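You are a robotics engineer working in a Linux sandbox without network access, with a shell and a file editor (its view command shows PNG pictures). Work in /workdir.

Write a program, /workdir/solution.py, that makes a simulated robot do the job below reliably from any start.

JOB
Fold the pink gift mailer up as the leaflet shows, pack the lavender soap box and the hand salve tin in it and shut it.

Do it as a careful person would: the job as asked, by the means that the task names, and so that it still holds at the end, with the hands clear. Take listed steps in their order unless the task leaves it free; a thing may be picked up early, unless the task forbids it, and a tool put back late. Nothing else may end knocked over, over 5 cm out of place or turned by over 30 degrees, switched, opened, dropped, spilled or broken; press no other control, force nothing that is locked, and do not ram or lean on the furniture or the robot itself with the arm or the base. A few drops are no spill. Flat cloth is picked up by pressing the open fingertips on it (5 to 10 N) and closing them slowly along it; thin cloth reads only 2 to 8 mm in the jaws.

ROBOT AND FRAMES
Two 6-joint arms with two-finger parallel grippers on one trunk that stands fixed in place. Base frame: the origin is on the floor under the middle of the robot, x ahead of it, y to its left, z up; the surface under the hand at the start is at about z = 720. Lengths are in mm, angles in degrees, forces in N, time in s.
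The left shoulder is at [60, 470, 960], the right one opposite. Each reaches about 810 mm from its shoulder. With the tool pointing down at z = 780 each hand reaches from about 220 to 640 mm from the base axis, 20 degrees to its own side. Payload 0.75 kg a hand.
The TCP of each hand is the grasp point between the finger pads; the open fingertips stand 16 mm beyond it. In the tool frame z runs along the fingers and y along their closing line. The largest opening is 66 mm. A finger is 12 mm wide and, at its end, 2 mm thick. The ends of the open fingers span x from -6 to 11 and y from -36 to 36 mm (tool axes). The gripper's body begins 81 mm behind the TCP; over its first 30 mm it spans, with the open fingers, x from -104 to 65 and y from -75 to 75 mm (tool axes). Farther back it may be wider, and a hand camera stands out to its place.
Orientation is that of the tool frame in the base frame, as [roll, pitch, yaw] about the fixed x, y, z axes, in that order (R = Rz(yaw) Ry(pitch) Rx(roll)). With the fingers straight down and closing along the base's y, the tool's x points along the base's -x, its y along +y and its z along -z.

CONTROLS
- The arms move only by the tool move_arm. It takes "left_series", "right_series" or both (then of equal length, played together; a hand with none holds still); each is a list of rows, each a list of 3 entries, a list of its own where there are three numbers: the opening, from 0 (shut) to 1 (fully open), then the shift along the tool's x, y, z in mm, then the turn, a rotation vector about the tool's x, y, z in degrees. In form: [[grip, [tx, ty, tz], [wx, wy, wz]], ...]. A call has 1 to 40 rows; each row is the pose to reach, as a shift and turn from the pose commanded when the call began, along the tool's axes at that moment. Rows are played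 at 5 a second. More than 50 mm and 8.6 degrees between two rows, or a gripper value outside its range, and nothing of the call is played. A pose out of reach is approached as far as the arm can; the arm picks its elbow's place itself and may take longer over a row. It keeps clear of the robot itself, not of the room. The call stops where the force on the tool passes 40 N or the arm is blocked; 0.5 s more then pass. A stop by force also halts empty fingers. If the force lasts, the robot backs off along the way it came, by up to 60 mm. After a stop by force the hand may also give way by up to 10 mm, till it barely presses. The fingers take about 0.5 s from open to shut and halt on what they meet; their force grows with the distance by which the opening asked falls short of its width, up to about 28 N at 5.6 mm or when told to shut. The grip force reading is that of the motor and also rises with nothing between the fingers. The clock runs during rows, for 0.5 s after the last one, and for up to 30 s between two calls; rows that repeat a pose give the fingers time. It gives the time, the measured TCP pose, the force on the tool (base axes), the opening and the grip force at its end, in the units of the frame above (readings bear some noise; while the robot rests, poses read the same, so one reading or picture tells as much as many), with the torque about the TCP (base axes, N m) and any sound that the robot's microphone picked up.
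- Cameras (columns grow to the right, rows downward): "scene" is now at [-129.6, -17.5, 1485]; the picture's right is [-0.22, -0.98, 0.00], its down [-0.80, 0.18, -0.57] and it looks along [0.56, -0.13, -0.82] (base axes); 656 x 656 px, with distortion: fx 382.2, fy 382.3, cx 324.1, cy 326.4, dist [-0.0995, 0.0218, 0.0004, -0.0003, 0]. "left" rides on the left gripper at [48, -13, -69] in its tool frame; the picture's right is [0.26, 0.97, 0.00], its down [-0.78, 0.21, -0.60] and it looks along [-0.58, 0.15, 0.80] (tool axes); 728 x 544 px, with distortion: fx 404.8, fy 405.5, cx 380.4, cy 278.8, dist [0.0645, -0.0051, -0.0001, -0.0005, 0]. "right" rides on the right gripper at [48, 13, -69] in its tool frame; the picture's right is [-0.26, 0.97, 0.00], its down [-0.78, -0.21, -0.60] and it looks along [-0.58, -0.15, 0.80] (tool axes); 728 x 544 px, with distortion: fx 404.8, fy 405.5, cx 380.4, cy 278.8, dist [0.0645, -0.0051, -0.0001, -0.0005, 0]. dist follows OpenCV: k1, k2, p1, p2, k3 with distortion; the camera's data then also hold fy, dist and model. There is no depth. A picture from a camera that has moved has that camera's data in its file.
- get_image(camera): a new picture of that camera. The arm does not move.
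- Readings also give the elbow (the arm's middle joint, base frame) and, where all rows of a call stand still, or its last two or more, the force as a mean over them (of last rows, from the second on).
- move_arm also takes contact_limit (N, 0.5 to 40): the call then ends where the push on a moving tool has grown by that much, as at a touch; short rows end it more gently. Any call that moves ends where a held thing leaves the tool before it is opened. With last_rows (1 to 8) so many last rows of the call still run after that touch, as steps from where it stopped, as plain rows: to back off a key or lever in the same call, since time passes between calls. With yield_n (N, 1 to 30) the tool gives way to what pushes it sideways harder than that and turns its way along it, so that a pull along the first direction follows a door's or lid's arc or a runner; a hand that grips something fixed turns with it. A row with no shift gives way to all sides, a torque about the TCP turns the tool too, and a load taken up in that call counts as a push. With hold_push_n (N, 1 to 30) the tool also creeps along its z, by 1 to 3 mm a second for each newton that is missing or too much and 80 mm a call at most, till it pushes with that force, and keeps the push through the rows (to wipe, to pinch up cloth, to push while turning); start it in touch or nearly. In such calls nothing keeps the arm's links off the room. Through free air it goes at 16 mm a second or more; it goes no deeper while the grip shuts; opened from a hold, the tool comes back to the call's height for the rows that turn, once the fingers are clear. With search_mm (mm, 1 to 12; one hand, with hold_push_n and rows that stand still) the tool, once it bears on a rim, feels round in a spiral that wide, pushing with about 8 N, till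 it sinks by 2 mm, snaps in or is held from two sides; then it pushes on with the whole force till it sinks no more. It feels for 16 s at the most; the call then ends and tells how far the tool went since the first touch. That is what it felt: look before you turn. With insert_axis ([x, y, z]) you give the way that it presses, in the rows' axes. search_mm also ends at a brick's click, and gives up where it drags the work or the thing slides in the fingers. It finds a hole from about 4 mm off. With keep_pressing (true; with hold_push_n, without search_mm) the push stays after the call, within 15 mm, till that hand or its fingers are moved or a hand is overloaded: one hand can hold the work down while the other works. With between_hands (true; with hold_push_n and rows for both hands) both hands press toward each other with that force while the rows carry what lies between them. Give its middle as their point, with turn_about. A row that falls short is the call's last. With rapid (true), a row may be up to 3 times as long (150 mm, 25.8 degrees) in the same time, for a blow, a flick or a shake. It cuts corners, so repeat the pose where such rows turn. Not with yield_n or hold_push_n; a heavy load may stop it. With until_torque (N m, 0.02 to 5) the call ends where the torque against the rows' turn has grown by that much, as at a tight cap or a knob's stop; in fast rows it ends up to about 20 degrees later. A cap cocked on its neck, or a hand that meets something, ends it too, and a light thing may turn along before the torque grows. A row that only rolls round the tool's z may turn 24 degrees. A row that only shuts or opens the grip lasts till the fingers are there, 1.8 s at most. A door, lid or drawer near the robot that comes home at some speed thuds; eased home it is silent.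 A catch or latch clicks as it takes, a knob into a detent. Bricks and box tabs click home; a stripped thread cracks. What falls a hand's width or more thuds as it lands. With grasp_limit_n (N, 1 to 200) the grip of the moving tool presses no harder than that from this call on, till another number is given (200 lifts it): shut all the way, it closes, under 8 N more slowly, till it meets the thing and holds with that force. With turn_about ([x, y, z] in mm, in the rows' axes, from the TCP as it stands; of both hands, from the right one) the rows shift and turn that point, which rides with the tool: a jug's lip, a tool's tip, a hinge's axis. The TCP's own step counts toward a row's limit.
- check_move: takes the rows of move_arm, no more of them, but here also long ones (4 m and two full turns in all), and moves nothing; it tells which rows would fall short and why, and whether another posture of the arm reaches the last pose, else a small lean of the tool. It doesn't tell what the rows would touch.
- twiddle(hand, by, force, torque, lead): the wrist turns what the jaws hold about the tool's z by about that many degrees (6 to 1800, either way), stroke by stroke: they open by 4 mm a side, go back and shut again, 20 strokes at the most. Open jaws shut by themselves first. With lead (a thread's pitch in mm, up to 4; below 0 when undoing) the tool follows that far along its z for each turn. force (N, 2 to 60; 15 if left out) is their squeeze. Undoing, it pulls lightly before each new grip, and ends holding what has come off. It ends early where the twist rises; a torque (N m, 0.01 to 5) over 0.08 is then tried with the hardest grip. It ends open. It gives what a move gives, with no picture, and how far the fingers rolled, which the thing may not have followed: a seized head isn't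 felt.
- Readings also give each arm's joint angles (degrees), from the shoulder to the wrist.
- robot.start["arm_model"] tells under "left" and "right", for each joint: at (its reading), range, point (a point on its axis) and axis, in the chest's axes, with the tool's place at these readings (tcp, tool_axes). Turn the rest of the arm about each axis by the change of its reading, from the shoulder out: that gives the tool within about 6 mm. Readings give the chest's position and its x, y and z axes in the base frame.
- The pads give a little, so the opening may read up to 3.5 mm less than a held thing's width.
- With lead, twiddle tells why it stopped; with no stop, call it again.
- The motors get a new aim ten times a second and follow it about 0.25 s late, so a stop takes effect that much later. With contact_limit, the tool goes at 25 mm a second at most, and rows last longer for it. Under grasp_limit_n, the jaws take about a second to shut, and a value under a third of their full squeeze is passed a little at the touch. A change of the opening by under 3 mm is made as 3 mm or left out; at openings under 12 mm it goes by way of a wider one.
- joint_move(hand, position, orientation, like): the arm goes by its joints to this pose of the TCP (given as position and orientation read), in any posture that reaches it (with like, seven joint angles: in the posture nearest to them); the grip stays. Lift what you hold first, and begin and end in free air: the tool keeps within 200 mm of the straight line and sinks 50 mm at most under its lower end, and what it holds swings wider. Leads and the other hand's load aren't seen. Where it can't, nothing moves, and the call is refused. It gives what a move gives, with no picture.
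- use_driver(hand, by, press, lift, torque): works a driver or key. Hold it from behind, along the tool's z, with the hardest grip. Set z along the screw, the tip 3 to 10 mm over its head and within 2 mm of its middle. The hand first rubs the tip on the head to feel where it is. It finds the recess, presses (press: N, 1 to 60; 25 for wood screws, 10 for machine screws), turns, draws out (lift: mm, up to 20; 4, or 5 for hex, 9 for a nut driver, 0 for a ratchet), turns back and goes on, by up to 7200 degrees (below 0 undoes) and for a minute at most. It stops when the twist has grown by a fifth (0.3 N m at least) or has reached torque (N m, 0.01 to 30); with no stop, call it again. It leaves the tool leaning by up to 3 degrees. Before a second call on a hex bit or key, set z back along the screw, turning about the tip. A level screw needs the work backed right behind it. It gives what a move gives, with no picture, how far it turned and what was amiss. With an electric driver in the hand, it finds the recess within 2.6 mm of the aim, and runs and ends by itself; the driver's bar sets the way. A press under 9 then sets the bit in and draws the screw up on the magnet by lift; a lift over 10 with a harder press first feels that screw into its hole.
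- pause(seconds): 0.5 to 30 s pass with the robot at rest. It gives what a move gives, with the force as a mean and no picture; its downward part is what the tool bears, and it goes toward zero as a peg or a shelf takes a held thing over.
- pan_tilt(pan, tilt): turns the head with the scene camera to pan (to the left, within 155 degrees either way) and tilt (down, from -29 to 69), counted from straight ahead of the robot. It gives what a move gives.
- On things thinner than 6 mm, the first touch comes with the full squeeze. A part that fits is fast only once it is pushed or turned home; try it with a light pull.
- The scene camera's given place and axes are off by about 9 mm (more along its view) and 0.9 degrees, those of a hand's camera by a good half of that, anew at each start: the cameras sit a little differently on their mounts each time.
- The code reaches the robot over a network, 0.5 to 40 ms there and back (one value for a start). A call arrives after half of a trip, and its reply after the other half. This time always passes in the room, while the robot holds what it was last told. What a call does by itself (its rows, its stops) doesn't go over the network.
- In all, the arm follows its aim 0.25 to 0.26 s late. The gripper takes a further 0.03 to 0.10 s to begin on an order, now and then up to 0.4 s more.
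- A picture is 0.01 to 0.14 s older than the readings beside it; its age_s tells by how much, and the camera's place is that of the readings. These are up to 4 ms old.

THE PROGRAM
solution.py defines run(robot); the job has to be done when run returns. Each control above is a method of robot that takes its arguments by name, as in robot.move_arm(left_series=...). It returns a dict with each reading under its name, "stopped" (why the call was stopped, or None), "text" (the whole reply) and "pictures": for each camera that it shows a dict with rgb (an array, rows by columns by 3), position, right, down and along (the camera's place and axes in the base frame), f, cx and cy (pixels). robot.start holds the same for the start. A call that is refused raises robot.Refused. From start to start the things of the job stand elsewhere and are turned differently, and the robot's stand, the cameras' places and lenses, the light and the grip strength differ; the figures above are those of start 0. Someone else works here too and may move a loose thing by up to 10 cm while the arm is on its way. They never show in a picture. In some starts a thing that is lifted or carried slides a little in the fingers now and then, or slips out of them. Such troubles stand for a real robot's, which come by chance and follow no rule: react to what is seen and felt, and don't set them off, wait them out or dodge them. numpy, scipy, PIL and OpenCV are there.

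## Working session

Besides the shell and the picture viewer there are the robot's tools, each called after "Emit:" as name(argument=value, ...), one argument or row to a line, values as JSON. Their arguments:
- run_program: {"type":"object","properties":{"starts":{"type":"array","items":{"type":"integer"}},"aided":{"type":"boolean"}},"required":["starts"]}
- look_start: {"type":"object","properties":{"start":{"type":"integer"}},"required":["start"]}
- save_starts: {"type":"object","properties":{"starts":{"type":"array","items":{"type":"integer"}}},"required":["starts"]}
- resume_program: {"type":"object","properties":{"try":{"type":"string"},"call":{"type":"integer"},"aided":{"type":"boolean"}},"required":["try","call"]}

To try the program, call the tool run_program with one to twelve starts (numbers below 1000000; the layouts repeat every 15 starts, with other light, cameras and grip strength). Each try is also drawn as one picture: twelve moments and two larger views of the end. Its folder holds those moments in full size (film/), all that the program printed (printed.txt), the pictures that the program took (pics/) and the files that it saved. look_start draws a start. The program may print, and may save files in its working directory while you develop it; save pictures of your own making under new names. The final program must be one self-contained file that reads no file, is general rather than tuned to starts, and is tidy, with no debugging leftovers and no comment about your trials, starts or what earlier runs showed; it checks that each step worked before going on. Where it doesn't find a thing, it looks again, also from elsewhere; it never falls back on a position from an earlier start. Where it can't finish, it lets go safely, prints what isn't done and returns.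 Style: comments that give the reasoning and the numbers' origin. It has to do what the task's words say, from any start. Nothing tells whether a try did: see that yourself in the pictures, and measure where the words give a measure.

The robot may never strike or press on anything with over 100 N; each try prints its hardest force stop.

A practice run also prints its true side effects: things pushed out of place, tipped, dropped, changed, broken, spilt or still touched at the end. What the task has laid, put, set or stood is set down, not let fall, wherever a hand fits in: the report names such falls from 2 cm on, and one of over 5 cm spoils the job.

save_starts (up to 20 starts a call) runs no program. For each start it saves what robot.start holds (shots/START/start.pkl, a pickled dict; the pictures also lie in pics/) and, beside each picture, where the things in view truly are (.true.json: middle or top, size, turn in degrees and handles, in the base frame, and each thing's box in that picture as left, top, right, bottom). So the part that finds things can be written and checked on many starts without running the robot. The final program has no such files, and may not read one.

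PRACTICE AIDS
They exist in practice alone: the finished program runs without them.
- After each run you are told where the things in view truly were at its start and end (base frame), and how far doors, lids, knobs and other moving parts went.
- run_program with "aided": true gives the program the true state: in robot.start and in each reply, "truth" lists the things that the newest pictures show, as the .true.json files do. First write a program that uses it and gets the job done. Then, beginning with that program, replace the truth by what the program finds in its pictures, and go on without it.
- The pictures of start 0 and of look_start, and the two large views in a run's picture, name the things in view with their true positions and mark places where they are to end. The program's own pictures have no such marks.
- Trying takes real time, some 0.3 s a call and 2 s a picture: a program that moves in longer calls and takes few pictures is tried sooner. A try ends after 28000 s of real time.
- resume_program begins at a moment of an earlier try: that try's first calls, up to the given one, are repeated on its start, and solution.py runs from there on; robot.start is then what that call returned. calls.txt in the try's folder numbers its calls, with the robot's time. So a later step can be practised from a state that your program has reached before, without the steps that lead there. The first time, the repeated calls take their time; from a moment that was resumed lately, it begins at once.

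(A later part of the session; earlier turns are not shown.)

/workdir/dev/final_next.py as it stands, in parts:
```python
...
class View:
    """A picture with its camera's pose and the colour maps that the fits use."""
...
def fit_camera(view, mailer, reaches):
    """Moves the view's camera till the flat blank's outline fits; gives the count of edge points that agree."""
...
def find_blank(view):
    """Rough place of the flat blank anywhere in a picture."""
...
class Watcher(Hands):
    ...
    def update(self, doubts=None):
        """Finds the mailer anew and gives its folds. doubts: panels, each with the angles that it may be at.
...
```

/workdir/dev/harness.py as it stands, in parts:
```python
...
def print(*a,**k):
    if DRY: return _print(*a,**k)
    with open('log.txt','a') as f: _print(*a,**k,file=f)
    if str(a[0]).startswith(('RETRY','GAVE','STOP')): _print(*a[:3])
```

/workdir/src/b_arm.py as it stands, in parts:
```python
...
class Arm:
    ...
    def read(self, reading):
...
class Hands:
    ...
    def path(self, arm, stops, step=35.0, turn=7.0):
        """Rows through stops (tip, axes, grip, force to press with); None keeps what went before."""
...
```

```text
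start 313: the program ran to its end; ended at 876 s after 388 calls; force stops 0; side effects: none; picture: runs/122_start313/film.png
truly, at the start (base frame, mm): pink gift mailer middle [311.0, -41.0, 721.0], turned -69.0 degrees; lavender soap box middle [307.0, -368.0, 733.0], turned -77.0 degrees; pink gift mailer inside top [315.0, -40.0, 723.0], turned -69.0 degrees; hand salve tin middle [399.0, -354.0, 732.0], turned -81.0 degrees; pink gift mailer front wall middle [227.0, -74.0, 721.0], turned to 0.0 degrees (shut 90.0, open 0.0); pink gift mailer left outer wall middle [266.0, 75.0, 721.0], turned to -0.0 degrees (shut 90.0, open 0.0); pink gift mailer back wall middle [395.0, -9.0, 721.0], turned to -0.0 degrees (shut 90.0, open 0.0); pink gift mailer left wall top middle [253.0, 108.0, 721.0], turned to 0.0 degrees (shut 90.0, open 0.0); pink gift mailer left back ear middle [352.0, 99.0, 721.0], turned to 0.0 degrees (shut 90.0, open 0.0); bamboo gift tray middle [352.0, -361.0, 725.0], turned -81.0 degrees; pink gift mailer right outer wall middle [356.0, -158.0, 721.0], turned to -0.0 degrees (shut 90.0, open 0.0); pink gift mailer right front ear middle [269.0, -182.0, 721.0], turned to -0.0 degrees (shut 90.0, open 0.0); pink gift mailer left inner wall middle [241.0, 140.0, 721.0], turned to 0.0 degrees (shut 90.0, open 0.0); pink gift mailer right back ear middle [436.0, -118.0, 721.0], turned to 0.0 degrees (shut 90.0, open 0.0); pink gift mailer right wall top middle [368.0, -190.0, 721.0], turned to 0.0 degrees (shut 90.0, open 0.0); outer shower door middle [168.0, -645.0, 944.0], slid to 0.0 (shut 0.0, open 580.0)
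truly, at the end (base frame, mm): pink gift mailer middle [389.0, -14.0, 721.0], turned -92.0 degrees; pink gift mailer inside top [393.0, -14.0, 723.0], turned -92.0 degrees; bamboo gift tray middle [352.0, -361.0, 725.0], turned -81.0 degrees; pink gift mailer right wall top middle [385.0, -104.0, 785.0], turned to 86.5 degrees (shut 90.0, open 0.0); pink gift mailer right outer wall middle [385.0, -107.0, 753.0], turned to 89.6 degrees (shut 90.0, open 0.0); pink gift mailer right front ear middle [352.0, -102.0, 752.0], turned to 89.5 degrees (shut 90.0, open 0.0); pink gift mailer right inner wall middle [385.0, -100.0, 754.0], turned to 92.8 degrees (shut 90.0, open 0.0); pink gift mailer right lid wing middle [386.0, -95.0, 759.0], turned to 90.6 degrees (shut 90.0, open 0.0); pink gift mailer right back ear middle [417.0, -105.0, 751.0], turned to 89.5 degrees (shut 90.0, open 0.0); pink gift mailer left wall top middle [392.0, 76.0, 785.0], turned to 85.7 degrees (shut 90.0, open 0.0); pink gift mailer left outer wall middle [392.0, 80.0, 753.0], turned to 89.6 degrees (shut 90.0, open 0.0); pink gift mailer left inner wall middle [392.0, 73.0, 754.0], turned to 93.6 degrees (shut 90.0, open 0.0); pink gift mailer left lid wing middle [393.0, 68.0, 759.0], turned to 90.9 degrees (shut 90.0, open 0.0); pink gift mailer left back ear middle [424.0, 75.0, 751.0], turned to 89.5 degrees (shut 90.0, open 0.0); pink gift mailer lid middle [389.0, -14.0, 782.0], turned to 91.1 degrees (shut 90.0, open 0.0); pink gift mailer front wall middle [329.0, -11.0, 753.0], turned to 89.2 degrees (shut 90.0, open 0.0)
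truly, parts that move: pink gift mailer front wall turns from 90 (shut) to 0 (open) degrees: 0 at the start, 0 to 149.2 on the way, 89.2 at the end; pink gift mailer left outer wall turns from 90 (shut) to 0 (open) degrees: -0 at the start, -2.3 to 90.4 on the way, 89.6 at the end; pink gift mailer back wall turns from 90 (shut) to 0 (open) degrees: -0 at the start, -0 to 140.5 on the way, 91.2 at the end; pink gift mailer left wall top turns from 90 (shut) to 0 (open) degrees: 0 at the start, -1.2 to 99.3 on the way, 85.7 at the end; pink gift mailer left back ear turns from 90 (shut) to 0 (open) degrees: 0 at the start, -9.2 to 160.1 on the way, 89.5 at the end; pink gift mailer right outer wall turns from 90 (shut) to 0 (open) degrees: -0 at the start, -0.1 to 90.7 on the way, 89.6 at the end; pink gift mailer right front ear turns from 90 (shut) to 0 (open) degrees: -0 at the start, -30.8 to 166.5 on the way, 89.5 at the end; pink gift mailer left inner wall turns from 90 (shut) to 0 (open) degrees: 0 at the start, 0 to 109.4 on the way, 93.6 at the end
Trouble with the right ears at 319 s: the right ears are not folded in.
The mailer is folded, packed and shut.

start 314: the program ran to its end; ended at 811 s after 382 calls; force stops 0; side effects: none; picture: runs/122_start314/film.png
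truly, at the start (base frame, mm): pink gift mailer middle [345.0, -11.0, 721.0], turned -117.0 degrees; lavender soap box middle [314.0, -383.0, 733.0], turned -86.0 degrees; pink gift mailer inside top [349.0, -12.0, 723.0], turned -117.0 degrees; hand salve tin middle [407.0, -383.0, 732.0], turned -90.0 degrees; pink gift mailer front wall middle [265.0, 31.0, 721.0], turned to 0.0 degrees (shut 90.0, open 0.0); pink gift mailer right front ear middle [213.0, -73.0, 721.0], turned to -0.0 degrees (shut 90.0, open 0.0); pink gift mailer right outer wall middle [288.0, -122.0, 721.0], turned to -0.0 degrees (shut 90.0, open 0.0); pink gift mailer back wall middle [426.0, -52.0, 721.0], turned to -0.0 degrees (shut 90.0, open 0.0); pink gift mailer right wall top middle [272.0, -153.0, 721.0], turned to 0.0 degrees (shut 90.0, open 0.0); pink gift mailer left front ear middle [319.0, 134.0, 721.0], turned to -0.0 degrees (shut 90.0, open 0.0); pink gift mailer left outer wall middle [402.0, 101.0, 721.0], turned to -0.0 degrees (shut 90.0, open 0.0); pink gift mailer right back ear middle [371.0, -155.0, 721.0], turned to 0.0 degrees (shut 90.0, open 0.0); pink gift mailer right inner wall middle [256.0, -183.0, 721.0], turned to 0.0 degrees (shut 90.0, open 0.0); pink gift mailer left wall top middle [418.0, 132.0, 721.0], turned to 0.0 degrees (shut 90.0, open 0.0); pink gift mailer left back ear middle [478.0, 52.0, 721.0], turned to 0.0 degrees (shut 90.0, open 0.0); bamboo gift tray middle [359.0, -383.0, 725.0], turned -90.0 degrees
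truly, at the end (base frame, mm): pink gift mailer middle [428.0, -20.0, 721.0], turned -73.0 degrees; lavender soap box middle [314.0, -383.0, 733.0], turned -86.0 degrees; pink gift mailer inside top [432.0, -19.0, 723.0], turned -73.0 degrees; hand salve tin middle [407.0, -383.0, 732.0], turned -90.0 degrees; bamboo gift tray middle [359.0, -383.0, 725.0], turned -90.0 degrees; pink gift mailer left lid wing middle [468.0, 102.0, 842.0], turned to 0.0 degrees (shut 90.0, open 0.0); pink gift mailer left inner wall middle [373.0, 166.0, 722.0], turned to -0.0 degrees (shut 90.0, open 0.0); pink gift mailer right wall top middle [466.0, -148.0, 773.0], turned to 38.6 degrees (shut 90.0, open 0.0); pink gift mailer right inner wall middle [458.0, -121.0, 789.0], turned to 67.7 degrees (shut 90.0, open 0.0); pink gift mailer left wall top middle [382.0, 133.0, 722.0], turned to 0.2 degrees (shut 90.0, open 0.0); pink gift mailer right front ear middle [419.0, -120.0, 755.0], turned to 83.0 degrees (shut 90.0, open 0.0); pink gift mailer right outer wall middle [460.0, -129.0, 746.0], turned to 50.2 degrees (shut 90.0, open 0.0); pink gift mailer left back ear middle [436.0, 89.0, 754.0], turned to 64.0 degrees (shut 90.0, open 0.0); pink gift mailer left outer wall middle [392.0, 100.0, 722.0], turned to 0.0 degrees (shut 90.0, open 0.0); pink gift mailer right lid wing middle [528.0, -100.0, 842.0], turned to 0.0 degrees (shut 90.0, open 0.0); pink gift mailer left front ear middle [367.0, 58.0, 755.0], turned to 85.2 degrees (shut 90.0, open 0.0)
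truly, parts that move: pink gift mailer front wall turns from 90 (shut) to 0 (open) degrees: 0 at the start, 0 to 148.7 on the way, 83 at the end; pink gift mailer right front ear turns from 90 (shut) to 0 (open) degrees: -0 at the start, -28.8 to 163 on the way, 83 at the end; pink gift mailer right outer wall turns from 90 (shut) to 0 (open) degrees: -0 at the start, -0 to 90.9 on the way, 50.2 at the end; pink gift mailer back wall turns from 90 (shut) to 0 (open) degrees: -0 at the start, -0 to 142.3 on the way, 84.6 at the end; pink gift mailer right wall top turns from 90 (shut) to 0 (open) degrees: 0 at the start, -1.2 to 75.3 on the way, 38.6 at the end; pink gift mailer left front ear turns from 90 (shut) to 0 (open) degrees: -0 at the start, -28.8 to 168.3 on the way, 85.2 at the end; pink gift mailer left outer wall turns from 90 (shut) to 0 (open) degrees: -0 at the start, -3.6 to 2.1 on the way, 0 at the end; pink gift mailer right back ear turns from 90 (shut) to 0 (open) degrees: 0 at the start, -46.5 to 156.4 on the way, 81.3 at the end
Trouble with the right wall at 523 s: the right wall does not stand.
Trouble with the right wall at 566 s: the right wall does not stand.
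Trouble with the right wall at 680 s: the mailer is not to be seen as it should be.
Trouble with the right wall at 804 s: the right wall does not stand.
Not done: the right wall, the left wall, packing the soap, packing the tin, the right wing, the left wing, shutting the lid.

start 315: the program ran to its end; ended at 57 s after 42 calls; force stops 0; side effects: none; picture: runs/122_start315/film.png
truly, at the start (base frame, mm): pink gift mailer middle [312.0, -7.0, 721.0], turned -114.0 degrees; lavender soap box middle [301.0, -417.0, 733.0], turned -76.0 degrees; pink gift mailer inside top [316.0, -9.0, 723.0], turned -114.0 degrees; hand salve tin middle [393.0, -401.0, 732.0], turned -80.0 degrees; pink gift mailer right outer wall middle [262.0, -122.0, 721.0], turned to -0.0 degrees (shut 90.0, open 0.0); pink gift mailer front wall middle [229.0, 29.0, 721.0], turned to 0.0 degrees (shut 90.0, open 0.0); pink gift mailer right wall top middle [248.0, -154.0, 721.0], turned to 0.0 degrees (shut 90.0, open 0.0); pink gift mailer back wall middle [395.0, -43.0, 721.0], turned to -0.0 degrees (shut 90.0, open 0.0); pink gift mailer right back ear middle [347.0, -149.0, 721.0], turned to 0.0 degrees (shut 90.0, open 0.0); pink gift mailer right inner wall middle [234.0, -185.0, 721.0], turned to 0.0 degrees (shut 90.0, open 0.0); pink gift mailer left outer wall middle [362.0, 107.0, 721.0], turned to -0.0 degrees (shut 90.0, open 0.0); pink gift mailer left front ear middle [276.0, 135.0, 721.0], turned to -0.0 degrees (shut 90.0, open 0.0); pink gift mailer left back ear middle [440.0, 64.0, 721.0], turned to 0.0 degrees (shut 90.0, open 0.0); pink gift mailer right lid wing middle [435.0, -176.0, 721.0], turned to 0.0 degrees (shut 90.0, open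 0.0); pink gift mailer lid middle [476.0, -79.0, 721.0], turned to -0.0 degrees (shut 90.0, open 0.0); bamboo gift tray middle [346.0, -409.0, 725.0], turned -80.0 degrees
truly, at the end (base frame, mm): pink gift mailer middle [312.0, -7.0, 721.0], turned -114.0 degrees; lavender soap box middle [301.0, -417.0, 733.0], turned -76.0 degrees; pink gift mailer inside top [316.0, -9.0, 723.0], turned -114.0 degrees; hand salve tin middle [393.0, -401.0, 732.0], turned -80.0 degrees; bamboo gift tray middle [346.0, -409.0, 725.0], turned -80.0 degrees; pink gift mailer left inner wall middle [389.0, 171.0, 721.0], turned to 0.0 degrees (shut 90.0, open 0.0); pink gift mailer right back ear middle [347.0, -149.0, 721.0], turned to 0.0 degrees (shut 90.0, open 0.0); pink gift mailer right inner wall middle [234.0, -185.0, 721.0], turned to 0.0 degrees (shut 90.0, open 0.0); pink gift mailer left wall top middle [376.0, 139.0, 721.0], turned to 0.0 degrees (shut 90.0, open 0.0); pink gift mailer right lid wing middle [435.0, -176.0, 721.0], turned to 0.0 degrees (shut 90.0, open 0.0); pink gift mailer left front ear middle [276.0, 135.0, 721.0], turned to -0.0 degrees (shut 90.0, open 0.0); pink gift mailer right wall top middle [248.0, -154.0, 721.0], turned to 0.0 degrees (shut 90.0, open 0.0); pink gift mailer left outer wall middle [362.0, 107.0, 721.0], turned to -0.0 degrees (shut 90.0, open 0.0); pink gift mailer right outer wall middle [262.0, -122.0, 721.0], turned to -0.0 degrees (shut 90.0, open 0.0); pink gift mailer left back ear middle [440.0, 64.0, 721.0], turned to 0.0 degrees (shut 90.0, open 0.0); pink gift mailer lid middle [476.0, -79.0, 721.0], turned to -0.0 degrees (shut 90.0, open 0.0)
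truly, parts that move: pink gift mailer right outer wall turns from 90 (shut) to 0 (open) degrees: -0 at the start, -0 to -0 on the way, -0 at the end; pink gift mailer front wall turns from 90 (shut) to 0 (open) degrees: 0 at the start, 0 to 0 on the way, 0 at the end; pink gift mailer right wall top turns from 90 (shut) to 0 (open) degrees: 0 at the start, 0 to 0 on the way, 0 at the end; pink gift mailer back wall turns from 90 (shut) to 0 (open) degrees: -0 at the start, -0 to -0 on the way, -0 at the end; pink gift mailer right back ear turns from 90 (shut) to 0 (open) degrees: 0 at the start, 0 to 0 on the way, 0 at the end; pink gift mailer right inner wall turns from 90 (shut) to 0 (open) degrees: 0 at the start, 0 to 0 on the way, 0 at the end; pink gift mailer left outer wall turns from 90 (shut) to 0 (open) degrees: -0 at the start, -0 to -0 on the way, -0 at the end; pink gift mailer left front ear turns from 90 (shut) to 0 (open) degrees: -0 at the start, -0 to -0 on the way, -0 at the end
Trouble with finding the mailer at 14 s: the flat mailer is not to be seen.
Trouble with finding the mailer at 28 s: the flat mailer is not to be seen.
Trouble with finding the mailer at 41 s: the flat mailer is not to be seen.
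Trouble with finding the mailer at 55 s: the flat mailer is not to be seen.
Not done: finding the mailer, the back wall, the front wall, the right ears, the left ears, the right wall, the left wall, packing the soap, packing the tin, the right wing, the left wing, shutting the lid.

start 316: the program ran to its end; ended at 849 s after 371 calls; force stops 0; side effects: none; picture: runs/122_start316/film.png
truly, at the start (base frame, mm): pink gift mailer middle [300.0, -2.0, 721.0], turned -65.0 degrees; lavender soap box middle [330.0, -369.0, 733.0], turned -87.0 degrees; pink gift mailer inside top [304.0, 0.0, 723.0], turned -65.0 degrees; hand salve tin middle [423.0, -371.0, 732.0], turned -91.0 degrees; pink gift mailer back wall middle [382.0, 36.0, 721.0], turned to -0.0 degrees (shut 90.0, open 0.0); pink gift mailer right back ear middle [429.0, -70.0, 721.0], turned to 0.0 degrees (shut 90.0, open 0.0); pink gift mailer right outer wall middle [352.0, -115.0, 721.0], turned to -0.0 degrees (shut 90.0, open 0.0); pink gift mailer lid middle [463.0, 73.0, 721.0], turned to -0.0 degrees (shut 90.0, open 0.0); pink gift mailer left back ear middle [333.0, 141.0, 721.0], turned to 0.0 degrees (shut 90.0, open 0.0); pink gift mailer front wall middle [218.0, -39.0, 721.0], turned to 0.0 degrees (shut 90.0, open 0.0); pink gift mailer right wall top middle [366.0, -147.0, 721.0], turned to 0.0 degrees (shut 90.0, open 0.0); pink gift mailer left outer wall middle [248.0, 112.0, 721.0], turned to -0.0 degrees (shut 90.0, open 0.0); pink gift mailer right lid wing middle [508.0, -22.0, 721.0], turned to 0.0 degrees (shut 90.0, open 0.0); pink gift mailer right front ear middle [267.0, -144.0, 721.0], turned to -0.0 degrees (shut 90.0, open 0.0);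 pink gift mailer left lid wing middle [420.0, 169.0, 721.0], turned to 0.0 degrees (shut 90.0, open 0.0); pink gift mailer right inner wall middle [381.0, -178.0, 721.0], turned to 0.0 degrees (shut 90.0, open 0.0)
truly, at the end (base frame, mm): pink gift mailer middle [390.0, -11.0, 721.0], turned -90.0 degrees; pink gift mailer inside top [394.0, -11.0, 723.0], turned -90.0 degrees; bamboo gift tray middle [375.0, -370.0, 725.0], turned -91.0 degrees; pink gift mailer right wall top middle [390.0, -102.0, 785.0], turned to 85.7 degrees (shut 90.0, open 0.0); pink gift mailer right front ear middle [357.0, -101.0, 752.0], turned to 89.5 degrees (shut 90.0, open 0.0); pink gift mailer right outer wall middle [390.0, -105.0, 753.0], turned to 89.6 degrees (shut 90.0, open 0.0); pink gift mailer left wall top middle [390.0, 79.0, 785.0], turned to 86.3 degrees (shut 90.0, open 0.0); pink gift mailer right inner wall middle [390.0, -98.0, 754.0], turned to 93.7 degrees (shut 90.0, open 0.0); pink gift mailer right lid wing middle [390.0, -93.0, 759.0], turned to 91.1 degrees (shut 90.0, open 0.0); pink gift mailer right back ear middle [422.0, -102.0, 751.0], turned to 89.5 degrees (shut 90.0, open 0.0); pink gift mailer left outer wall middle [390.0, 82.0, 753.0], turned to 89.6 degrees (shut 90.0, open 0.0); pink gift mailer left inner wall middle [390.0, 75.0, 754.0], turned to 93.1 degrees (shut 90.0, open 0.0); pink gift mailer left lid wing middle [391.0, 70.0, 759.0], turned to 90.5 degrees (shut 90.0, open 0.0); pink gift mailer left back ear middle [422.0, 79.0, 751.0], turned to 89.5 degrees (shut 90.0, open 0.0); pink gift mailer lid middle [390.0, -11.0, 782.0], turned to 91.1 degrees (shut 90.0, open 0.0); pink gift mailer front wall middle [330.0, -11.0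, 753.0], turned to 89.2 degrees (shut 90.0, open 0.0)
truly, parts that move: pink gift mailer back wall turns from 90 (shut) to 0 (open) degrees: -0 at the start, -0 to 141.7 on the way, 91.2 at the end; pink gift mailer right back ear turns from 90 (shut) to 0 (open) degrees: 0 at the start, -44.5 to 155.7 on the way, 89.5 at the end; pink gift mailer right outer wall turns from 90 (shut) to 0 (open) degrees: -0 at the start, -0.1 to 90.7 on the way, 89.6 at the end; pink gift mailer lid turns from 90 (shut) to 0 (open) degrees: -0 at the start, -6.5 to 91.1 on the way, 91.1 at the end; pink gift mailer left back ear turns from 90 (shut) to 0 (open) degrees: 0 at the start, -11.8 to 158.8 on the way, 89.5 at the end; pink gift mailer front wall turns from 90 (shut) to 0 (open) degrees: 0 at the start, 0 to 148.5 on the way, 89.2 at the end; pink gift mailer right wall top turns from 90 (shut) to 0 (open) degrees: 0 at the start, 0 to 99 on the way, 85.7 at the end; pink gift mailer left outer wall turns from 90 (shut) to 0 (open) degrees: -0 at the start, -5.3 to 90.3 on the way, 89.6 at the end
The mailer is folded, packed and shut.

start 317: the program ran to its end; ended at 832 s after 363 calls; force stops 0; side effects: none; picture: runs/122_start317/film.png
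truly, at the start (base frame, mm): pink gift mailer middle [350.0, -28.0, 721.0], turned -55.0 degrees; lavender soap box middle [315.0, -350.0, 733.0], turned -93.0 degrees; pink gift mailer inside top [354.0, -26.0, 723.0], turned -55.0 degrees; hand salve tin middle [407.0, -362.0, 732.0], turned -97.0 degrees; pink gift mailer back wall middle [425.0, 24.0, 721.0], turned to -0.0 degrees (shut 90.0, open 0.0); pink gift mailer front wall middle [276.0, -80.0, 721.0], turned to 0.0 degrees (shut 90.0, open 0.0); pink gift mailer left outer wall middle [279.0, 74.0, 721.0], turned to -0.0 degrees (shut 90.0, open 0.0); pink gift mailer left back ear middle [357.0, 118.0, 721.0], turned to 0.0 degrees (shut 90.0, open 0.0); pink gift mailer right outer wall middle [422.0, -131.0, 721.0], turned to -0.0 degrees (shut 90.0, open 0.0); pink gift mailer left front ear middle [211.0, 16.0, 721.0], turned to -0.0 degrees (shut 90.0, open 0.0); pink gift mailer left wall top middle [259.0, 103.0, 721.0], turned to 0.0 degrees (shut 90.0, open 0.0); pink gift mailer right back ear middle [490.0, -73.0, 721.0], turned to 0.0 degrees (shut 90.0, open 0.0); bamboo gift tray middle [360.0, -356.0, 725.0], turned -97.0 degrees; pink gift mailer lid middle [498.0, 74.0, 721.0], turned to -0.0 degrees (shut 90.0, open 0.0); pink gift mailer right front ear middle [344.0, -175.0, 721.0], turned to -0.0 degrees (shut 90.0, open 0.0); pink gift mailer right wall top middle [442.0, -159.0, 721.0], turned to 0.0 degrees (shut 90.0, open 0.0)
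truly, at the end (base frame, mm): pink gift mailer middle [388.0, -13.0, 721.0], turned -90.0 degrees; pink gift mailer inside top [392.0, -13.0, 723.0], turned -90.0 degrees; bamboo gift tray middle [360.0, -356.0, 725.0], turned -97.0 degrees; pink gift mailer right wall top middle [388.0, -103.0, 785.0], turned to 85.1 degrees (shut 90.0, open 0.0); pink gift mailer right front ear middle [355.0, -103.0, 752.0], turned to 89.5 degrees (shut 90.0, open 0.0); pink gift mailer right outer wall middle [388.0, -106.0, 753.0], turned to 89.6 degrees (shut 90.0, open 0.0); pink gift mailer right lid wing middle [388.0, -95.0, 760.0], turned to 90.9 degrees (shut 90.0, open 0.0); pink gift mailer right inner wall middle [388.0, -99.0, 754.0], turned to 94.3 degrees (shut 90.0, open 0.0); pink gift mailer left wall top middle [388.0, 77.0, 785.0], turned to 84.4 degrees (shut 90.0, open 0.0); pink gift mailer right back ear middle [420.0, -103.0, 751.0], turned to 89.5 degrees (shut 90.0, open 0.0); pink gift mailer left outer wall middle [388.0, 81.0, 753.0], turned to 89.6 degrees (shut 90.0, open 0.0); pink gift mailer left lid wing middle [388.0, 69.0, 760.0], turned to 90.7 degrees (shut 90.0, open 0.0); pink gift mailer left inner wall middle [388.0, 74.0, 754.0], turned to 94.9 degrees (shut 90.0, open 0.0); pink gift mailer left back ear middle [420.0, 77.0, 751.0], turned to 89.5 degrees (shut 90.0, open 0.0); pink gift mailer lid middle [388.0, -13.0, 783.0], turned to 89.9 degrees (shut 90.0, open 0.0); pink gift mailer tuck flap middle [331.0, -13.0, 754.0], turned to 89.7 degrees (shut 90.0, open 0.0)
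truly, parts that move: pink gift mailer back wall turns from 90 (shut) to 0 (open) degrees: -0 at the start, -0 to 143 on the way, 91.2 at the end; pink gift mailer front wall turns from 90 (shut) to 0 (open) degrees: 0 at the start, 0 to 148.6 on the way, 89.2 at the end; pink gift mailer left outer wall turns from 90 (shut) to 0 (open) degrees: -0 at the start, -5.6 to 90.4 on the way, 89.6 at the end; pink gift mailer left back ear turns from 90 (shut) to 0 (open) degrees: 0 at the start, -14.7 to 158.4 on the way, 89.5 at the end; pink gift mailer right outer wall turns from 90 (shut) to 0 (open) degrees: -0 at the start, -0.1 to 90.4 on the way, 89.6 at the end; pink gift mailer left front ear turns from 90 (shut) to 0 (open) degrees: -0 at the start, -28.6 to 161.5 on the way, 82 at the end; pink gift mailer left wall top turns from 90 (shut) to 0 (open) degrees: 0 at the start, -0.3 to 98.7 on the way, 84.4 at the end; pink gift mailer right back ear turns from 90 (shut) to 0 (open) degrees: 0 at the start, -45.4 to 155.5 on the way, 89.5 at the end
The mailer is folded, packed and shut.
```

```bash
cd /workdir && cat src/c_vision.py && ls runs/122_start315/pics | head -20
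```

```text
# ---------------------------------------------------------------- pictures


def axes_of(picture):
    u, _, vt = np.linalg.svd(np.column_stack([picture["right"], picture["down"], picture["along"]]))
    return u @ vt


def patches(faint, strong):
    """Those connected areas of a faint colour that have it strongly in five pixels or more."""
    count, parts = cv2.connectedComponents(np.uint8(faint))
    return np.uint8(np.bincount(parts[faint & strong], minlength=count)[parts] >= 5)


class View:
    """A picture with its camera's pose and the colour maps that the fits use."""

    def __init__(self, picture, pose=None, thin=11):
        self.rgb = np.asarray(picture["rgb"])
        self.f = vec(picture["f"], picture.get("fy", picture["f"]))
        self.c = vec(picture["cx"], picture["cy"])
        self.dist = np.array(picture.get("dist", np.zeros(5)), float)
        self.pose = pose or (np.array(picture["position"], float), axes_of(picture))
        smooth = cv2.GaussianBlur(self.rgb.astype(np.float32), (0, 0), 0.8)
        r, g, b = np.moveaxis(smooth, -1, 0)
        self.light = r + g + b + 30
        # Wood, paper and the robot have as much green as the mean of red and blue, in any light. The card
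        # lacks a tenth of its light in green, lit or shaded. The lower quartile stands for the colour cast,
        # within limits, since card or tray may fill the picture.
        share = (r + b - 2 * g) / self.light
        share -= np.clip(np.percentile(share[::4, ::4], 25), -0.035, 0.01)
        # The card has 0.7 to 0.9 times as much blue as red, the soap box as much or more. Wood in glare
        # looks reddish too, but has under 0.87 times as much blue as green, and the card about as much.
        burnt = r > 245
        pink = (share > 0.055) & (b < np.where(burnt, 0.97, 0.92) * r) & (b > 0.89 * g)
        # Bright light burns out the red of flat card. Then only its blue tells it from paper, which has 7 % less.
        blue = np.median((b / (g + 1))[pink]) if pink.any() else 1.0
        self.pink = np.uint8(np.where(burnt, (b > (blue - 0.05) * g) & (g < 252), pink))
        # The colour in which the card's edges are found must not be burnt out, or they would seem to lie farther out.
        self.tint = 1.5 * (b - g) if (self.pink & burnt).sum() > 0.1 * self.pink.sum() else share * self.light
        # A gift's colour is faint on thin, blurred rims, and elsewhere farther from grey than any cast takes white.
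        self.purple = patches((share > 0.04) & (b > 0.92 * r) & (b > 1.05 * g) & ~burnt,
                              (b - g > 0.06 * self.light) & (b > 80))
        self.green = patches((share < -0.04) & (g > 0.95 * r), (g - np.maximum(r, b) > 0.04 * self.light) & (g > 50))
        # Black and dark grey areas are the robot, unless they are thin (in pixels), as the card's cut edges are.
        white = np.percentile(r[::4, ::4], 99)
        grey = (np.abs(share) < 0.055) & (r - b < 0.27 * r) & (r < 0.5 * white) | (r < 0.28 * white)
        robot = cv2.morphologyEx(np.uint8(grey), cv2.MORPH_OPEN, np.ones((thin, thin)))
        self.hidden = cv2.dilate(robot, np.ones((thin + 2, thin + 2)))
        self.hidden[:4] = self.hidden[-4:] = self.hidden[:, :4] = self.hidden[:, -4:] = 1

    def project(self, points, pose=None):
        C, R = pose or self.pose
        P = (points - C) @ R
        xy = P[..., :2] / np.maximum(P[..., 2:], 1e-3)
        x, y = xy[..., 0], xy[..., 1]
        k1, k2, p1, p2 = self.dist[:4]
        r = np.minimum(x * x + y * y, 3.0)
        k = 1 + k1 * r + k2 * r * r
        bent = np.stack([x * k + 2 * p1 * x * y + p2 * (r + 2 * x * x),
                         y * k + 2 * p2 * x * y + p1 * (r + 2 * y * y)], -1)
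        return bent * self.f + self.c

    def rays(self, pixels):
        K = np.array([[self.f[0], 0, self.c[0]], [0, self.f[1], self.c[1]], [0, 0, 1]])
        xy = cv2.undistortPoints(np.asarray(pixels, float).reshape(-1, 1, 2), K, self.dist).reshape(-1, 2)
        return np.column_stack([xy, np.ones(len(xy))]) @ self.pose[1].T

    def on_plane(self, pixels, z):
        C, rays = self.pose[0], self.rays(pixels)
        return C + rays * ((z - C[2]) / rays[:, 2:])

    def sample(self, image, pixels, order=0, outside=0):
        return map_coordinates(image, [pixels[..., 1], pixels[..., 0]], order=order, cval=outside)

    def across(self, points, along, outward):
        """The pixels of points on an edge, and the picture's direction across the edge, outward."""
        at = self.project(points)
        t = self.project(points + 0.5 * along) - at
        n = np.stack([t[:, 1], -t[:, 0]], 1) / (np.linalg.norm(t, axis=1, keepdims=True) + 1e-9)
        return at, n * np.sign(((self.project(points + 0.5 * outward) - at) * n).sum(1, keepdims=True))

    def find_edges(self, points, along, outward, reach):
        """For points on the card's outline: where the pink ends, within reach pixels across the edge."""
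        at, n = self.across(points, along, outward)
        s = np.arange(-reach - 3, reach + 3.01, 0.5)
        line = at[:, None] + n[:, None] * s[:, None]
        colour, hidden = self.sample(self.tint, line, 1), self.sample(self.hidden, line, outside=1)
        drop = np.zeros_like(colour)
        drop[:, 6:-6] = (colour[:, 4:-8] - colour[:, 8:-4]) * self.sample(self.pink, line)[:, 2:-10]
        drop[hidden > 0] = 0
        i, j = np.arange(len(at)), np.clip((drop * np.exp(-0.5 * (s / reach) ** 2)).argmax(1), 1, len(s) - 2)
        before, peak, after = drop[i, j - 1], drop[i, j], drop[i, j + 1]
        finer = np.clip(0.5 * (before - after) / (before - 2 * peak + after - 1e-6), -1, 1)
        seen = (hidden[:, len(s) // 2] == 0) & ((points - self.pose[0]) @ self.pose[1][:, 2] > 20)
        # Grain makes steps of up to 8 in this colour; the edge of shaded card makes one of about 18.
        return seen, seen & (peak > 10), at + n * (s[j] + 0.5 * finer)[:, None], n


# ---------------------------------------------------------------- the mailer

TABLE = 720.0
CARD = 2.7
# The die line in the mailer's own frame (mm): origin in the middle of the floor, u to the right,
# v toward the lid. Each panel: parent, a point on its crease, the crease's axis, and its outline,
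# anticlockwise. Panels of the left side are mirror images of those of the right.
EAR = [(89.75, 62.3), (141, 62.3), (144.8, 66.4), (144.9, 104), (119.7, 118), (89.75, 120)]
HALF = {
    "back ear": ("back", (89.75, 0), -Y, EAR),
    "front ear": ("front", (89.75, 0), -Y, [(u, -v) for u, v in EAR[::-1]]),
    "outer": ("floor", (93.2, 0), -Y, [(93.2, -60.4), (156.3, -60.4), (156.3, 60.4), (93.2, 60.4)]),
    "top": ("outer", (156.3, 0), -Y, [(156.3, -56.6), (163.1, -56.3), (163.1, 56.3), (156.3, 56.6)]),
    "inner": ("top", (163.1, 0), -Y, [(163.1, -56.3), (224.1, -53.4), (224.1, 53.4), (163.1, 56.3)]),
    "wing": ("lid", (81.7, 0), -Y, [(81.7, 124), (96.1, 127.8), (108, 135.8), (117.9, 146.1), (127.3, 158.8),
                                    (136, 173.3), (136.1, 211.4), (81.7, 230.6)]),
}
PANELS = {
    "floor": (None, (0, 0), X, [(-93.2, -59.1), (93.2, -59.1), (93.2, 59.1), (-93.2, 59.1)]),
    "front": ("floor", (0, -59.1), -X, [(-89.75, -121.9), (-11, -121.9), (-7.5, -114), (0, -111), (7.5, -114),
                                        (11, -121.9), (89.75, -121.9), (89.75, -59.1), (-89.75, -59.1)]),
    "back": ("floor", (0, 59.1), X, [(-89.75, 59.1), (89.75, 59.1), (89.75, 122.1), (-89.75, 122.1)]),
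    "lid": ("back", (0, 122.1), X, [(-81.7, 122.1), (81.7, 122.1), (81.7, 236.6), (-81.7, 236.6)]),
    "tuck": ("lid", (0, 236.6), X, [(-77.5, 236.6), (77.5, 236.6), (77.5, 276.5), (71.4, 287.6), (60.1, 293.8),
                                    (-60.1, 293.8), (-71.4, 287.6), (-77.5, 276.5)]),
}
for _side, _s in (("right", 1), ("left", -1)):
    for _name, (_parent, _at, _axis, _outline) in HALF.items():
        PANELS[f"{_side} {_name}"] = (f"{_side} {_parent}" if _parent in HALF else _parent, (_s * _at[0], 0),
                                      _s * _axis, [(_s * u, v) for u, v in _outline[::_s]])
CREASES = list(PANELS)[1:]


def die_map():
    """The number of the panel at each half millimetre of a 600 mm square round the floor's middle, or -1."""
    cells = np.full((1201, 1201), -1, np.int16)
    for k, (_, _, _, outline) in enumerate(PANELS.values()):
        cv2.fillPoly(cells, [np.int32(np.round(2 * np.array(outline) + 600))], k)
    return cells


def panel_edges(spacing=3.5):
    """Points along the panels' edges: panel, place, direction along the edge and out of the panel."""
    out = []
    for k, (_, _, _, outline) in enumerate(PANELS.values()):
        for a, b in zip(outline, outline[1:] + outline[:1]):
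            a, d = vec(*a, 0), vec(*b, 0) - vec(*a, 0)
            count = int(np.linalg.norm(d) / spacing)
            points = [a + d * (i + 1) / (count + 1) for i in range(count)]
            # The tabs on the inner walls' ends are left out of the outline.
            out += [(k, p, unit(d), np.cross(unit(d), Z)) for p in points if abs(p[0]) < 224 or not 17 < abs(p[1]) < 45]
    return [np.array(column) for column in zip(*out)]


DIE = die_map()
EDGE_PANEL, EDGE_AT, EDGE_ALONG, EDGE_OUT = panel_edges()


class Mailer:
    """Where the mailer lies and how far each crease is folded (degrees)."""

    def __init__(self, x, y, yaw, folds=None):
        self.x, self.y, self.yaw = self.place = vec(x, y, yaw)
        self.folds = dict.fromkeys(CREASES, 0.0) | (folds or {})
        self.R = rot(yaw * Z)
        self.frames = {"floor": (self.R, self.at(0, 0))}

    def at(self, u, v, w=0.0):
        return vec(self.x, self.y, TABLE) + self.R @ vec(u, v, w)

    def way(self, u, v, w):
        return self.R @ unit([u, v, w])

    def frame(self, panel):
        """Turn and shift that take a panel's points from the die line to where they are now."""
        if panel not in self.frames:
            parent, (u, v), axis, _ = PANELS[panel]
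            R, t = self.frame(parent)
            turn, pivot = rot(self.folds[panel] * axis), vec(u, v, CARD / 2)
            self.frames[panel] = R @ turn, t + R @ (pivot - turn @ pivot)
        return self.frames[panel]

    def on(self, panel, u, v, w=0.0):
        R, t = self.frame(panel)
        return t + R @ vec(u, v, w)

    def folded(self, folds):
        return Mailer(*self.place, self.folds | folds)

    def moved(self, place):
        return Mailer(*place, self.folds)

    def plane(self, panel):
        """The innermost panel that lies about in one plane with this one."""
        return self.plane(PANELS[panel][0]) if abs(self.folds.get(panel, 90)) < 35 else panel

    def shown(self, view, pixels):
        """The number of the panel that each pixel should show, or -1."""
        rays = view.rays(pixels)
        nearest, panel = np.full(len(rays), np.inf), np.full(len(rays), -1)
        for k, name in enumerate(PANELS):
            R, t = self.frame(name)
            eye, d = R.T @ (view.pose[0] - t), rays @ R
            far = (CARD * (eye[2] > 0) - eye[2]) / (d[:, 2] + 1e-12)
            cell = np.clip(2 * (eye[:2] + far[:, None] * d[:, :2]) + 600.5, 0, 1200).astype(int)
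            hit = (far > 0) & (far < nearest) & (DIE[cell[:, 1], cell[:, 0]] == k)
            nearest[hit], panel[hit] = far[hit], k
        return panel

    def edges(self, view, which=slice(None)):
        """Points on the edges of the panels' faces that look at the camera, with their two directions."""
        R, t = (np.array(column)[EDGE_PANEL[which]] for column in zip(*map(self.frame, PANELS)))
        at, along, out = (np.einsum("nij,nj->ni", R, a[which]) for a in (EDGE_AT, EDGE_ALONG, EDGE_OUT))
        inner_face = ((view.pose[0] - t) * R[:, :, 2]).sum(1, keepdims=True) > 0
        return t + at + inner_face * CARD * R[:, :, 2], along, out

    def silhouette(self, view):
        """Which edge points have card on one side and none on the other, as the camera sees them."""
        at, n = view.across(*self.edges(view))
        inside, near, beyond = (self.shown(view, at + k * n) >= 0 for k in (-1.5, 1, 3))
        return np.nonzero(inside & ~near & ~beyond)[0]


def search(view, around, span, turn, steps=8):
    """The place on a grid, within span mm and turn degrees, with the most pink just inside the silhouette only."""
    shifts = np.linspace(-span, span, 2 * steps + 1)
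    grid = np.array([(dx, dy, 0) for dx in shifts for dy in shifts])
    margin = max(4.0, span / steps)
    best = -np.inf, None
    for angle in np.linspace(-turn, turn, 2 * int(np.ceil(2.5 * turn / margin)) + 1):
        m = around.moved(around.place + angle * Z)
        points, _, outward = m.edges(view, m.silhouette(view)[::3])
        scores = 0
        for sign in (1, -1):
            pixels = view.project(points - sign * margin * outward + grid[:, None])
            free = 1 - view.sample(view.hidden, pixels, outside=1)
            scores = scores + sign * ((view.sample(view.pink, pixels) - 0.5) * free).sum(-1)
        if scores.max() > best[0]:
            best = scores.max(), m.moved(m.place + grid[scores.argmax()])
    return best[1]


def fit_camera(view, mailer, reaches):
    """Moves the view's camera till the flat blank's outline fits; gives the count of edge points that agree."""
    points, along, outward = mailer.edges(view, mailer.silhouette(view))
    for reach in reaches:
        seen, found, edge, n = view.find_edges(points, along, outward, reach)
        if found.sum() < 40:
            return 0
        C, R = view.pose

        def misses(x):
            pixels = view.project(points[found], (C + x[:3], rot(x[3:]) @ R))
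            return np.r_[((pixels - edge[found]) * n[found]).sum(1), 0.02 * x[:3], 0.1 * x[3:]]

        fit = least_squares(misses, np.zeros(6), loss="cauchy", f_scale=reach / 4)
        view.pose = C + fit.x[:3], rot(fit.x[3:]) @ R
    good = (np.abs(fit.fun[:-6]) < 0.7).sum()
    return good if good > 0.6 * seen.sum() else 0


def carry_camera(view, seeming, mailer):
    """Moves the view's camera so that what seemed to lie at one place lies at the other."""
    turn = mailer.R @ seeming.R.T
    view.pose = mailer.at(0, 0) + turn @ (view.pose[0] - seeming.at(0, 0)), turn @ view.pose[1]


def locate_camera(view, mailer):
    """A hand camera's true pose in the mailer's frame, from a picture of the flat blank, or None.

    Before calibration, the errors of the arm and of the scene camera add up to 80 mm and 14 degrees."""
    told, best = view.pose, (100, None)
    for span, turn in (0, 0), (40, 7), (80, 14):
        view.pose = told
        if span:
            carry_camera(view, search(view, mailer, span, turn, 10), mailer)
        good = fit_camera(view, mailer, (14, 12, 10, 8, 5, 3, 3))
        if good > best[0]:
            best = good, (mailer.R.T @ (view.pose[0] - mailer.at(0, 0)), mailer.R.T @ view.pose[1])
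    return best[1]


def fit_mailer(view, guess, free):
    """Fits the place, and the folds named in free (with their likely errors), to the silhouette.

    Gives the mailer and the share of the silhouette in view that agrees with it."""
    def unpack(x):
        return Mailer(*x[:3], guess.folds | dict(zip(free, x[3:])))

    start = x = np.r_[guess.place, [guess.folds[name] for name in free]]
    sizes = np.r_[20, 20, 10, list(free.values())]
    for reach in (4, 3, 2, 2):
        which = unpack(x).silhouette(view)
        seen, found, edge, n = view.find_edges(*unpack(x).edges(view, which), reach)
        if found.sum() < 40:
            return guess, 0.0

        def misses(x):
            return ((view.project(unpack(x).edges(view, which[found])[0]) - edge[found]) * n[found]).sum(1)

        # Two steps of Gauss and Newton, in which points count the less the farther they miss.
        slopes = np.column_stack([(misses(x + step) - misses(x)) * 10 for step in 0.1 * np.eye(len(x))])
        for _ in range(2):
            miss = misses(x)
            weighted = slopes.T / (1 + (miss / (reach / 4)) ** 2)
            x = x - np.linalg.solve(weighted @ slopes + np.diag(sizes**-2.0), weighted @ miss + (x - start) / sizes**2)
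    return unpack(x), (np.abs(misses(x)) < 0.8).sum() / seen.sum()


def likeliest(view, mailer, choices):
    """The mailer with that choice of folds which the picture bears out best: pink just where there is card,
    each plane evenly lit, and a line or a step along the cut edges of the outermost panel in doubt."""
    mailers, doubted = [mailer.folded(folds) for folds in choices], list(choices[0])[-1]
    own, (_, crease, axis, _) = list(PANELS).index(doubted), PANELS[doubted]
    cut = (EDGE_PANEL == own) & (np.abs(np.cross(EDGE_AT - vec(*crease, 0), axis)[:, 2]) > 8)
    corners = np.concatenate([view.project(m.edges(view)[0]) for m in mailers])
    low, high = np.clip([corners.min(0) - 5, corners.max(0) + 5], 0, view.pink.shape[::-1]).astype(int)
    pixels = np.mgrid[low[0]:high[0], low[1]:high[1]].reshape(2, -1).T
    pixels = pixels[(view.hidden[pixels[:, 1], pixels[:, 0]] == 0) & (pixels.sum(1) % 2 == 0)]
    brightness = np.log(view.light)
    contrast = cv2.morphologyEx(brightness, cv2.MORPH_GRADIENT, np.ones((3, 3)))
    pink, light = view.pink[pixels[:, 1], pixels[:, 0]] > 0, brightness[pixels[:, 1], pixels[:, 0]]

    def misfit(mailer):
        panel = mailer.shown(view, pixels)
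        planes = np.array([mailer.plane(name) for name in PANELS])[panel]
        shades = [light[pink & (panel >= 0) & (planes == name)] for name in PANELS]
        # Upright card is a quarter darker than flat card; a pixel that far off counts almost as a wrong colour.
        uneven = sum(np.minimum(3 * np.abs(a - np.median(a)), 0.7).sum() for a in shades if len(a))
        at, n = view.across(*mailer.edges(view, cut))
        in_view = (mailer.shown(view, at - 0.3 * n) == own) & (view.sample(view.hidden, at, outside=1) == 0)
        # Across three pixels the light changes by 5 % at most on plain card, and by over 15 % at a cut edge.
        plain = np.clip(1 - view.sample(contrast, at[in_view], 1) / 0.08, -1, 1).sum()
        return (pink != (panel >= 0)).sum() + uneven + 3 * plain

    return min(mailers, key=misfit)


def find_blank(view):
    """Rough place of the flat blank anywhere in a picture."""
    rows, columns = np.nonzero(cv2.morphologyEx(view.pink, cv2.MORPH_OPEN, np.ones((7, 7))))
    spots = view.on_plane(np.column_stack([columns, rows])[::20], TABLE + CARD) if len(rows) else np.zeros((0, 3))
    spots = spots[np.linalg.norm(spots[:, :2], axis=1) < 800]
    if len(spots) < 100:
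        return None
    return search(view, search(view, Mailer(*np.median(spots[:, :2], axis=0), 0.0), 140, 180, 12), 12, 5)


# ---------------------------------------------------------------- the gifts

Gift = namedtuple("Gift", "name colour length width height slot")
# Slot is the place along u in the mailer: 7 mm stay between the two, and 20 to the wings.
SOAP = Gift("lavender soap box", "purple", 75, 50, 19, -27)
TIN = Gift("hand salve tin", "green", 49, 49, 17, 29.5)
# The tray's floor, the mailer's and the table all lie within 3 mm of this height.
FOOT = TABLE + 3


def find_gift(view, gift):
    """The middle of a gift's foot and the direction of its long side (degrees), or None."""
    mask = getattr(view, gift.colour)
    pixels = np.argwhere(mask)[:, ::-1]
    if len(pixels) < 15:
        return None
    spots = view.on_plane(pixels, FOOT + gift.height)[:, :2]
    reachable = (np.abs(spots - (400, 0)) < (260, 560)).all(1)
    if reachable.sum() < 15:
        return None
    # The gift is where most of its colour lies within a circle of its own length.
    seeds = spots[reachable][::1 + reachable.sum() // 100]
    near = np.linalg.norm(spots - seeds[:, None], axis=2) < gift.length * 1.15
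    hull = cv2.convexHull(np.int32(pixels[near[near.sum(1).argmax()]]))
    inside = cv2.fillConvexPoly(np.zeros_like(mask), hull, 1)
    # The white label lies in the middle of the top, so it tells the place from any side.
    _, parts, sizes, _ = cv2.connectedComponentsWithStats(cv2.erode(inside & (1 - mask), np.ones((3, 3))))
    largest = sizes[1:, cv2.CC_STAT_AREA].argmax() + 1 if len(sizes) > 1 else None
    labelled = largest is not None and sizes[largest, cv2.CC_STAT_AREA] > 0.12 * inside.sum()

    def rectangle(pixels, height):
        middle, (a, b), angle = cv2.minAreaRect(np.float32(view.on_plane(pixels, FOOT + height)[:, :2]))
        return vec(*middle, FOOT), angle if a > b else angle + 90, vec(max(a, b), min(a, b))

    middle, angle, size = rectangle(hull[:, 0], gift.height / 2)
    # Its sides, seen aslant, make it look up to 25 mm larger.
    if not (np.abs(size - (gift.length + 8, gift.width + 8)) < 20).all():
        return None
    return rectangle(np.argwhere(parts == largest)[:, ::-1], gift.height)[:2] if labelled else (middle, angle)
000_left.json
000_left.png
000_right.json
000_right.png
000_scene.json
000_scene.png
006_scene.json
006_scene.png
008_scene.json
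008_scene.png
010_scene.json
010_scene.png
012_scene.json
012_scene.png
016_scene.json
016_scene.png
018_scene.json
018_scene.png
020_scene.json
020_scene.png
```

View /workdir/runs/122_start315/film.png

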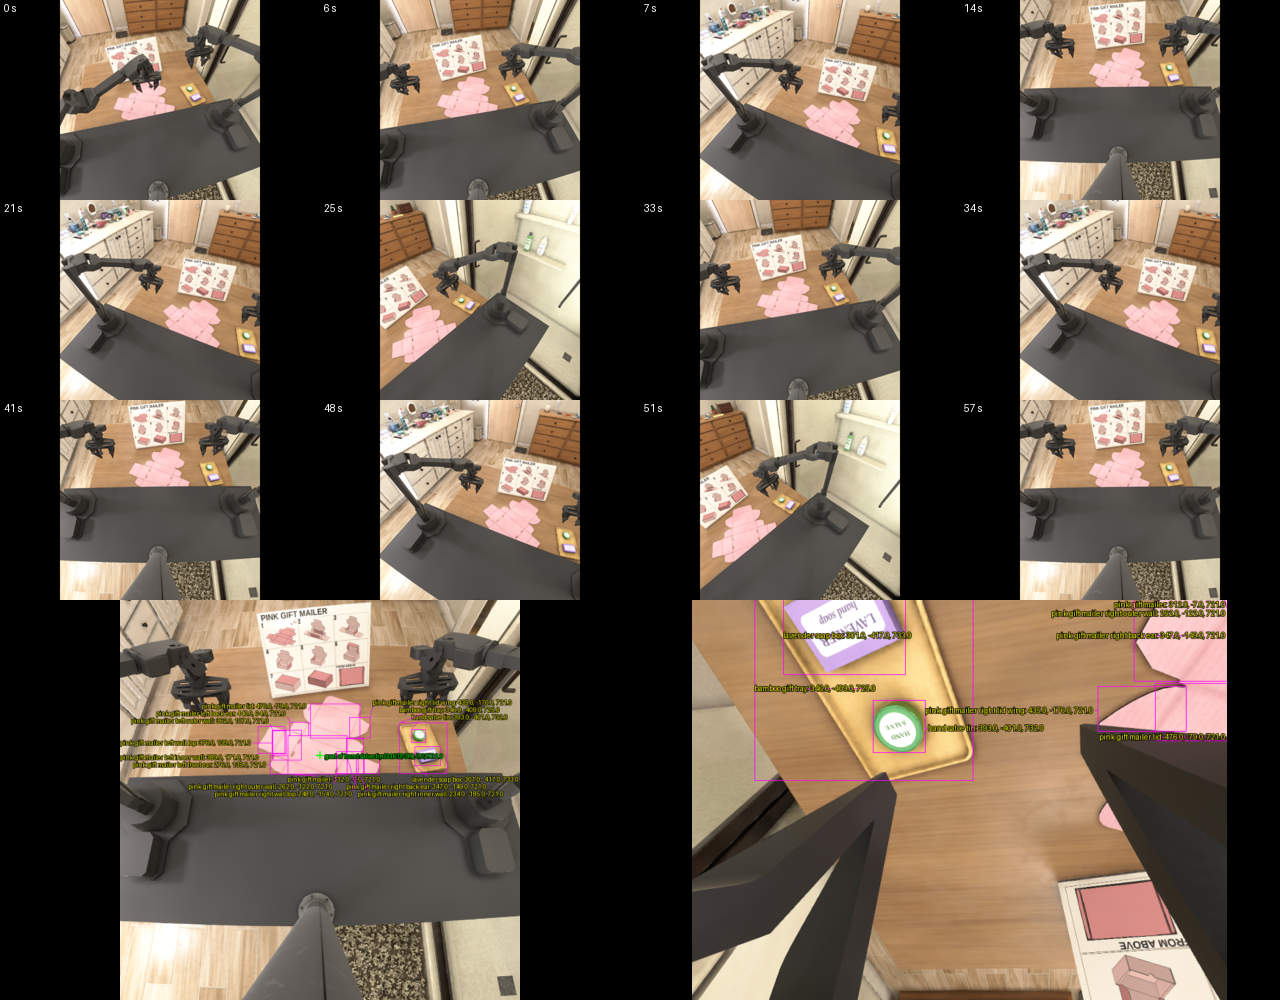

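```bash
cd /workdir && ls dev | tr '\n' ' '; cat > dev/lib.py <<'EOF'
import glob,json,sys,pickle
import numpy as np
def load():
    g={}
    s=''.join(open(f).read() for f in sorted(glob.glob('/workdir/src/[a-y]_*.py')))
    exec(compile(s,'src','exec'),g); g.update(T=lambda*a,**k:0,D=lambda*a,**k:0,mark=lambda*a:0,F=lambda*a:0,V=lambda*a:0); return g
def pic(path):
    import cv2
    j=json.load(open(path[:-4]+'.json')); j=j.get('camera',j) if isinstance(j.get('camera'),dict) else j
    j['rgb']=cv2.imread(path)[...,::-1].copy(); return j
EOF
cat runs/122_start315/pics/006_scene.json; cat > /tmp/v.py <<'EOF'
import sys; sys.path.insert(0,'/workdir/dev'); from lib import *; globals().update(load())
v=View(pic('/workdir/runs/122_start315/pics/006_scene.png'),thin=3)
b=find_blank(v); print(b and b.place)
if b: print(fit_camera(v,b,(8,6,4,3,2,2)))
im=v.rgb[...,::-1].copy(); a=im.copy(); a[v.pink>0]=(255,0,255); a[v.hidden>0]=(0,0,0)
t=cv2.cvtColor(np.uint8(np.clip(v.tint*2+128,0,255)),8)
cv2.imwrite('/tmp/z.png',cv2.resize(np.hstack([x[110:420,150:480] for x in (im,a,t)]),None,fx=1.6,fy=1.6,interpolation=0))
for n,(y,x) in dict(card=(320,280),card2=(350,230),wood=(330,380),wood2=(260,370),paper=(150,260),deck=(450,300)).items(): print(n,v.rgb[y-2:y+3,x-2:x+3].mean((0,1)))
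EOF
python3 /tmp/v.py
```

```text
avg.pkl base.py build.py bundle.py c1.py c2.py calfit.py core.py dry.py e1.py e10.py e11.py e12.py e13.py e14.py e15.py e16.py e17.py e18.py e19.py e2.py e20.py e21.py e22.py e23.py e24.py e25.py e26.py e27.py e28.py e3.py e30.py e31.py e32.py e4.py e40.py e41.py e42.py e43.py e44.py e45.py e46.py e47.py e48.py e5.py e50.py e51.py e52.py e53.py e54.py e55.py e56.py e57.py e58.py e6.py e7.py e8.py e9.py ed.py errmodel.py final.py final_114.py final_122.py final_next.py final_prev.py g_pack_old.txt geo.py harness.py head.txt k1.py k2.py k3.py k4.py k5.py kin.py lib.py mont.py o1.py o2.py rollbase.py show.py survey.pk t1.py v1.py v10.py v102.py v2.py v3.py v4.py v5.py v6.py v7.py v8.py v9.py vburn.py vis0.py vlight.py vlight2.py w1.py w2.py w3.py {"position": [-131.1, -13.4, 1482.5], "right": [-0.1741, -0.9847, 0.0], "down": [-0.8253, 0.1459, -0.5456], "along": [0.5373, -0.095, -0.838], "f": 384.7, "cx": 324.1, "cy": 326.4, "fy": 384.8, "dist": [-0.0995, 0.0218, 0.0004, -0.0003, 0], "model": "radial", "age_s": 0.047}None
card [254.72 254.68 252.48]
card2 [254.96 254.96 253.6 ]
wood [246.64 184.44 120.76]
wood2 [245.32 182.24 118.32]
paper [253.52 239.84 210.48]
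deck [112.16 105.76  95.24]
```

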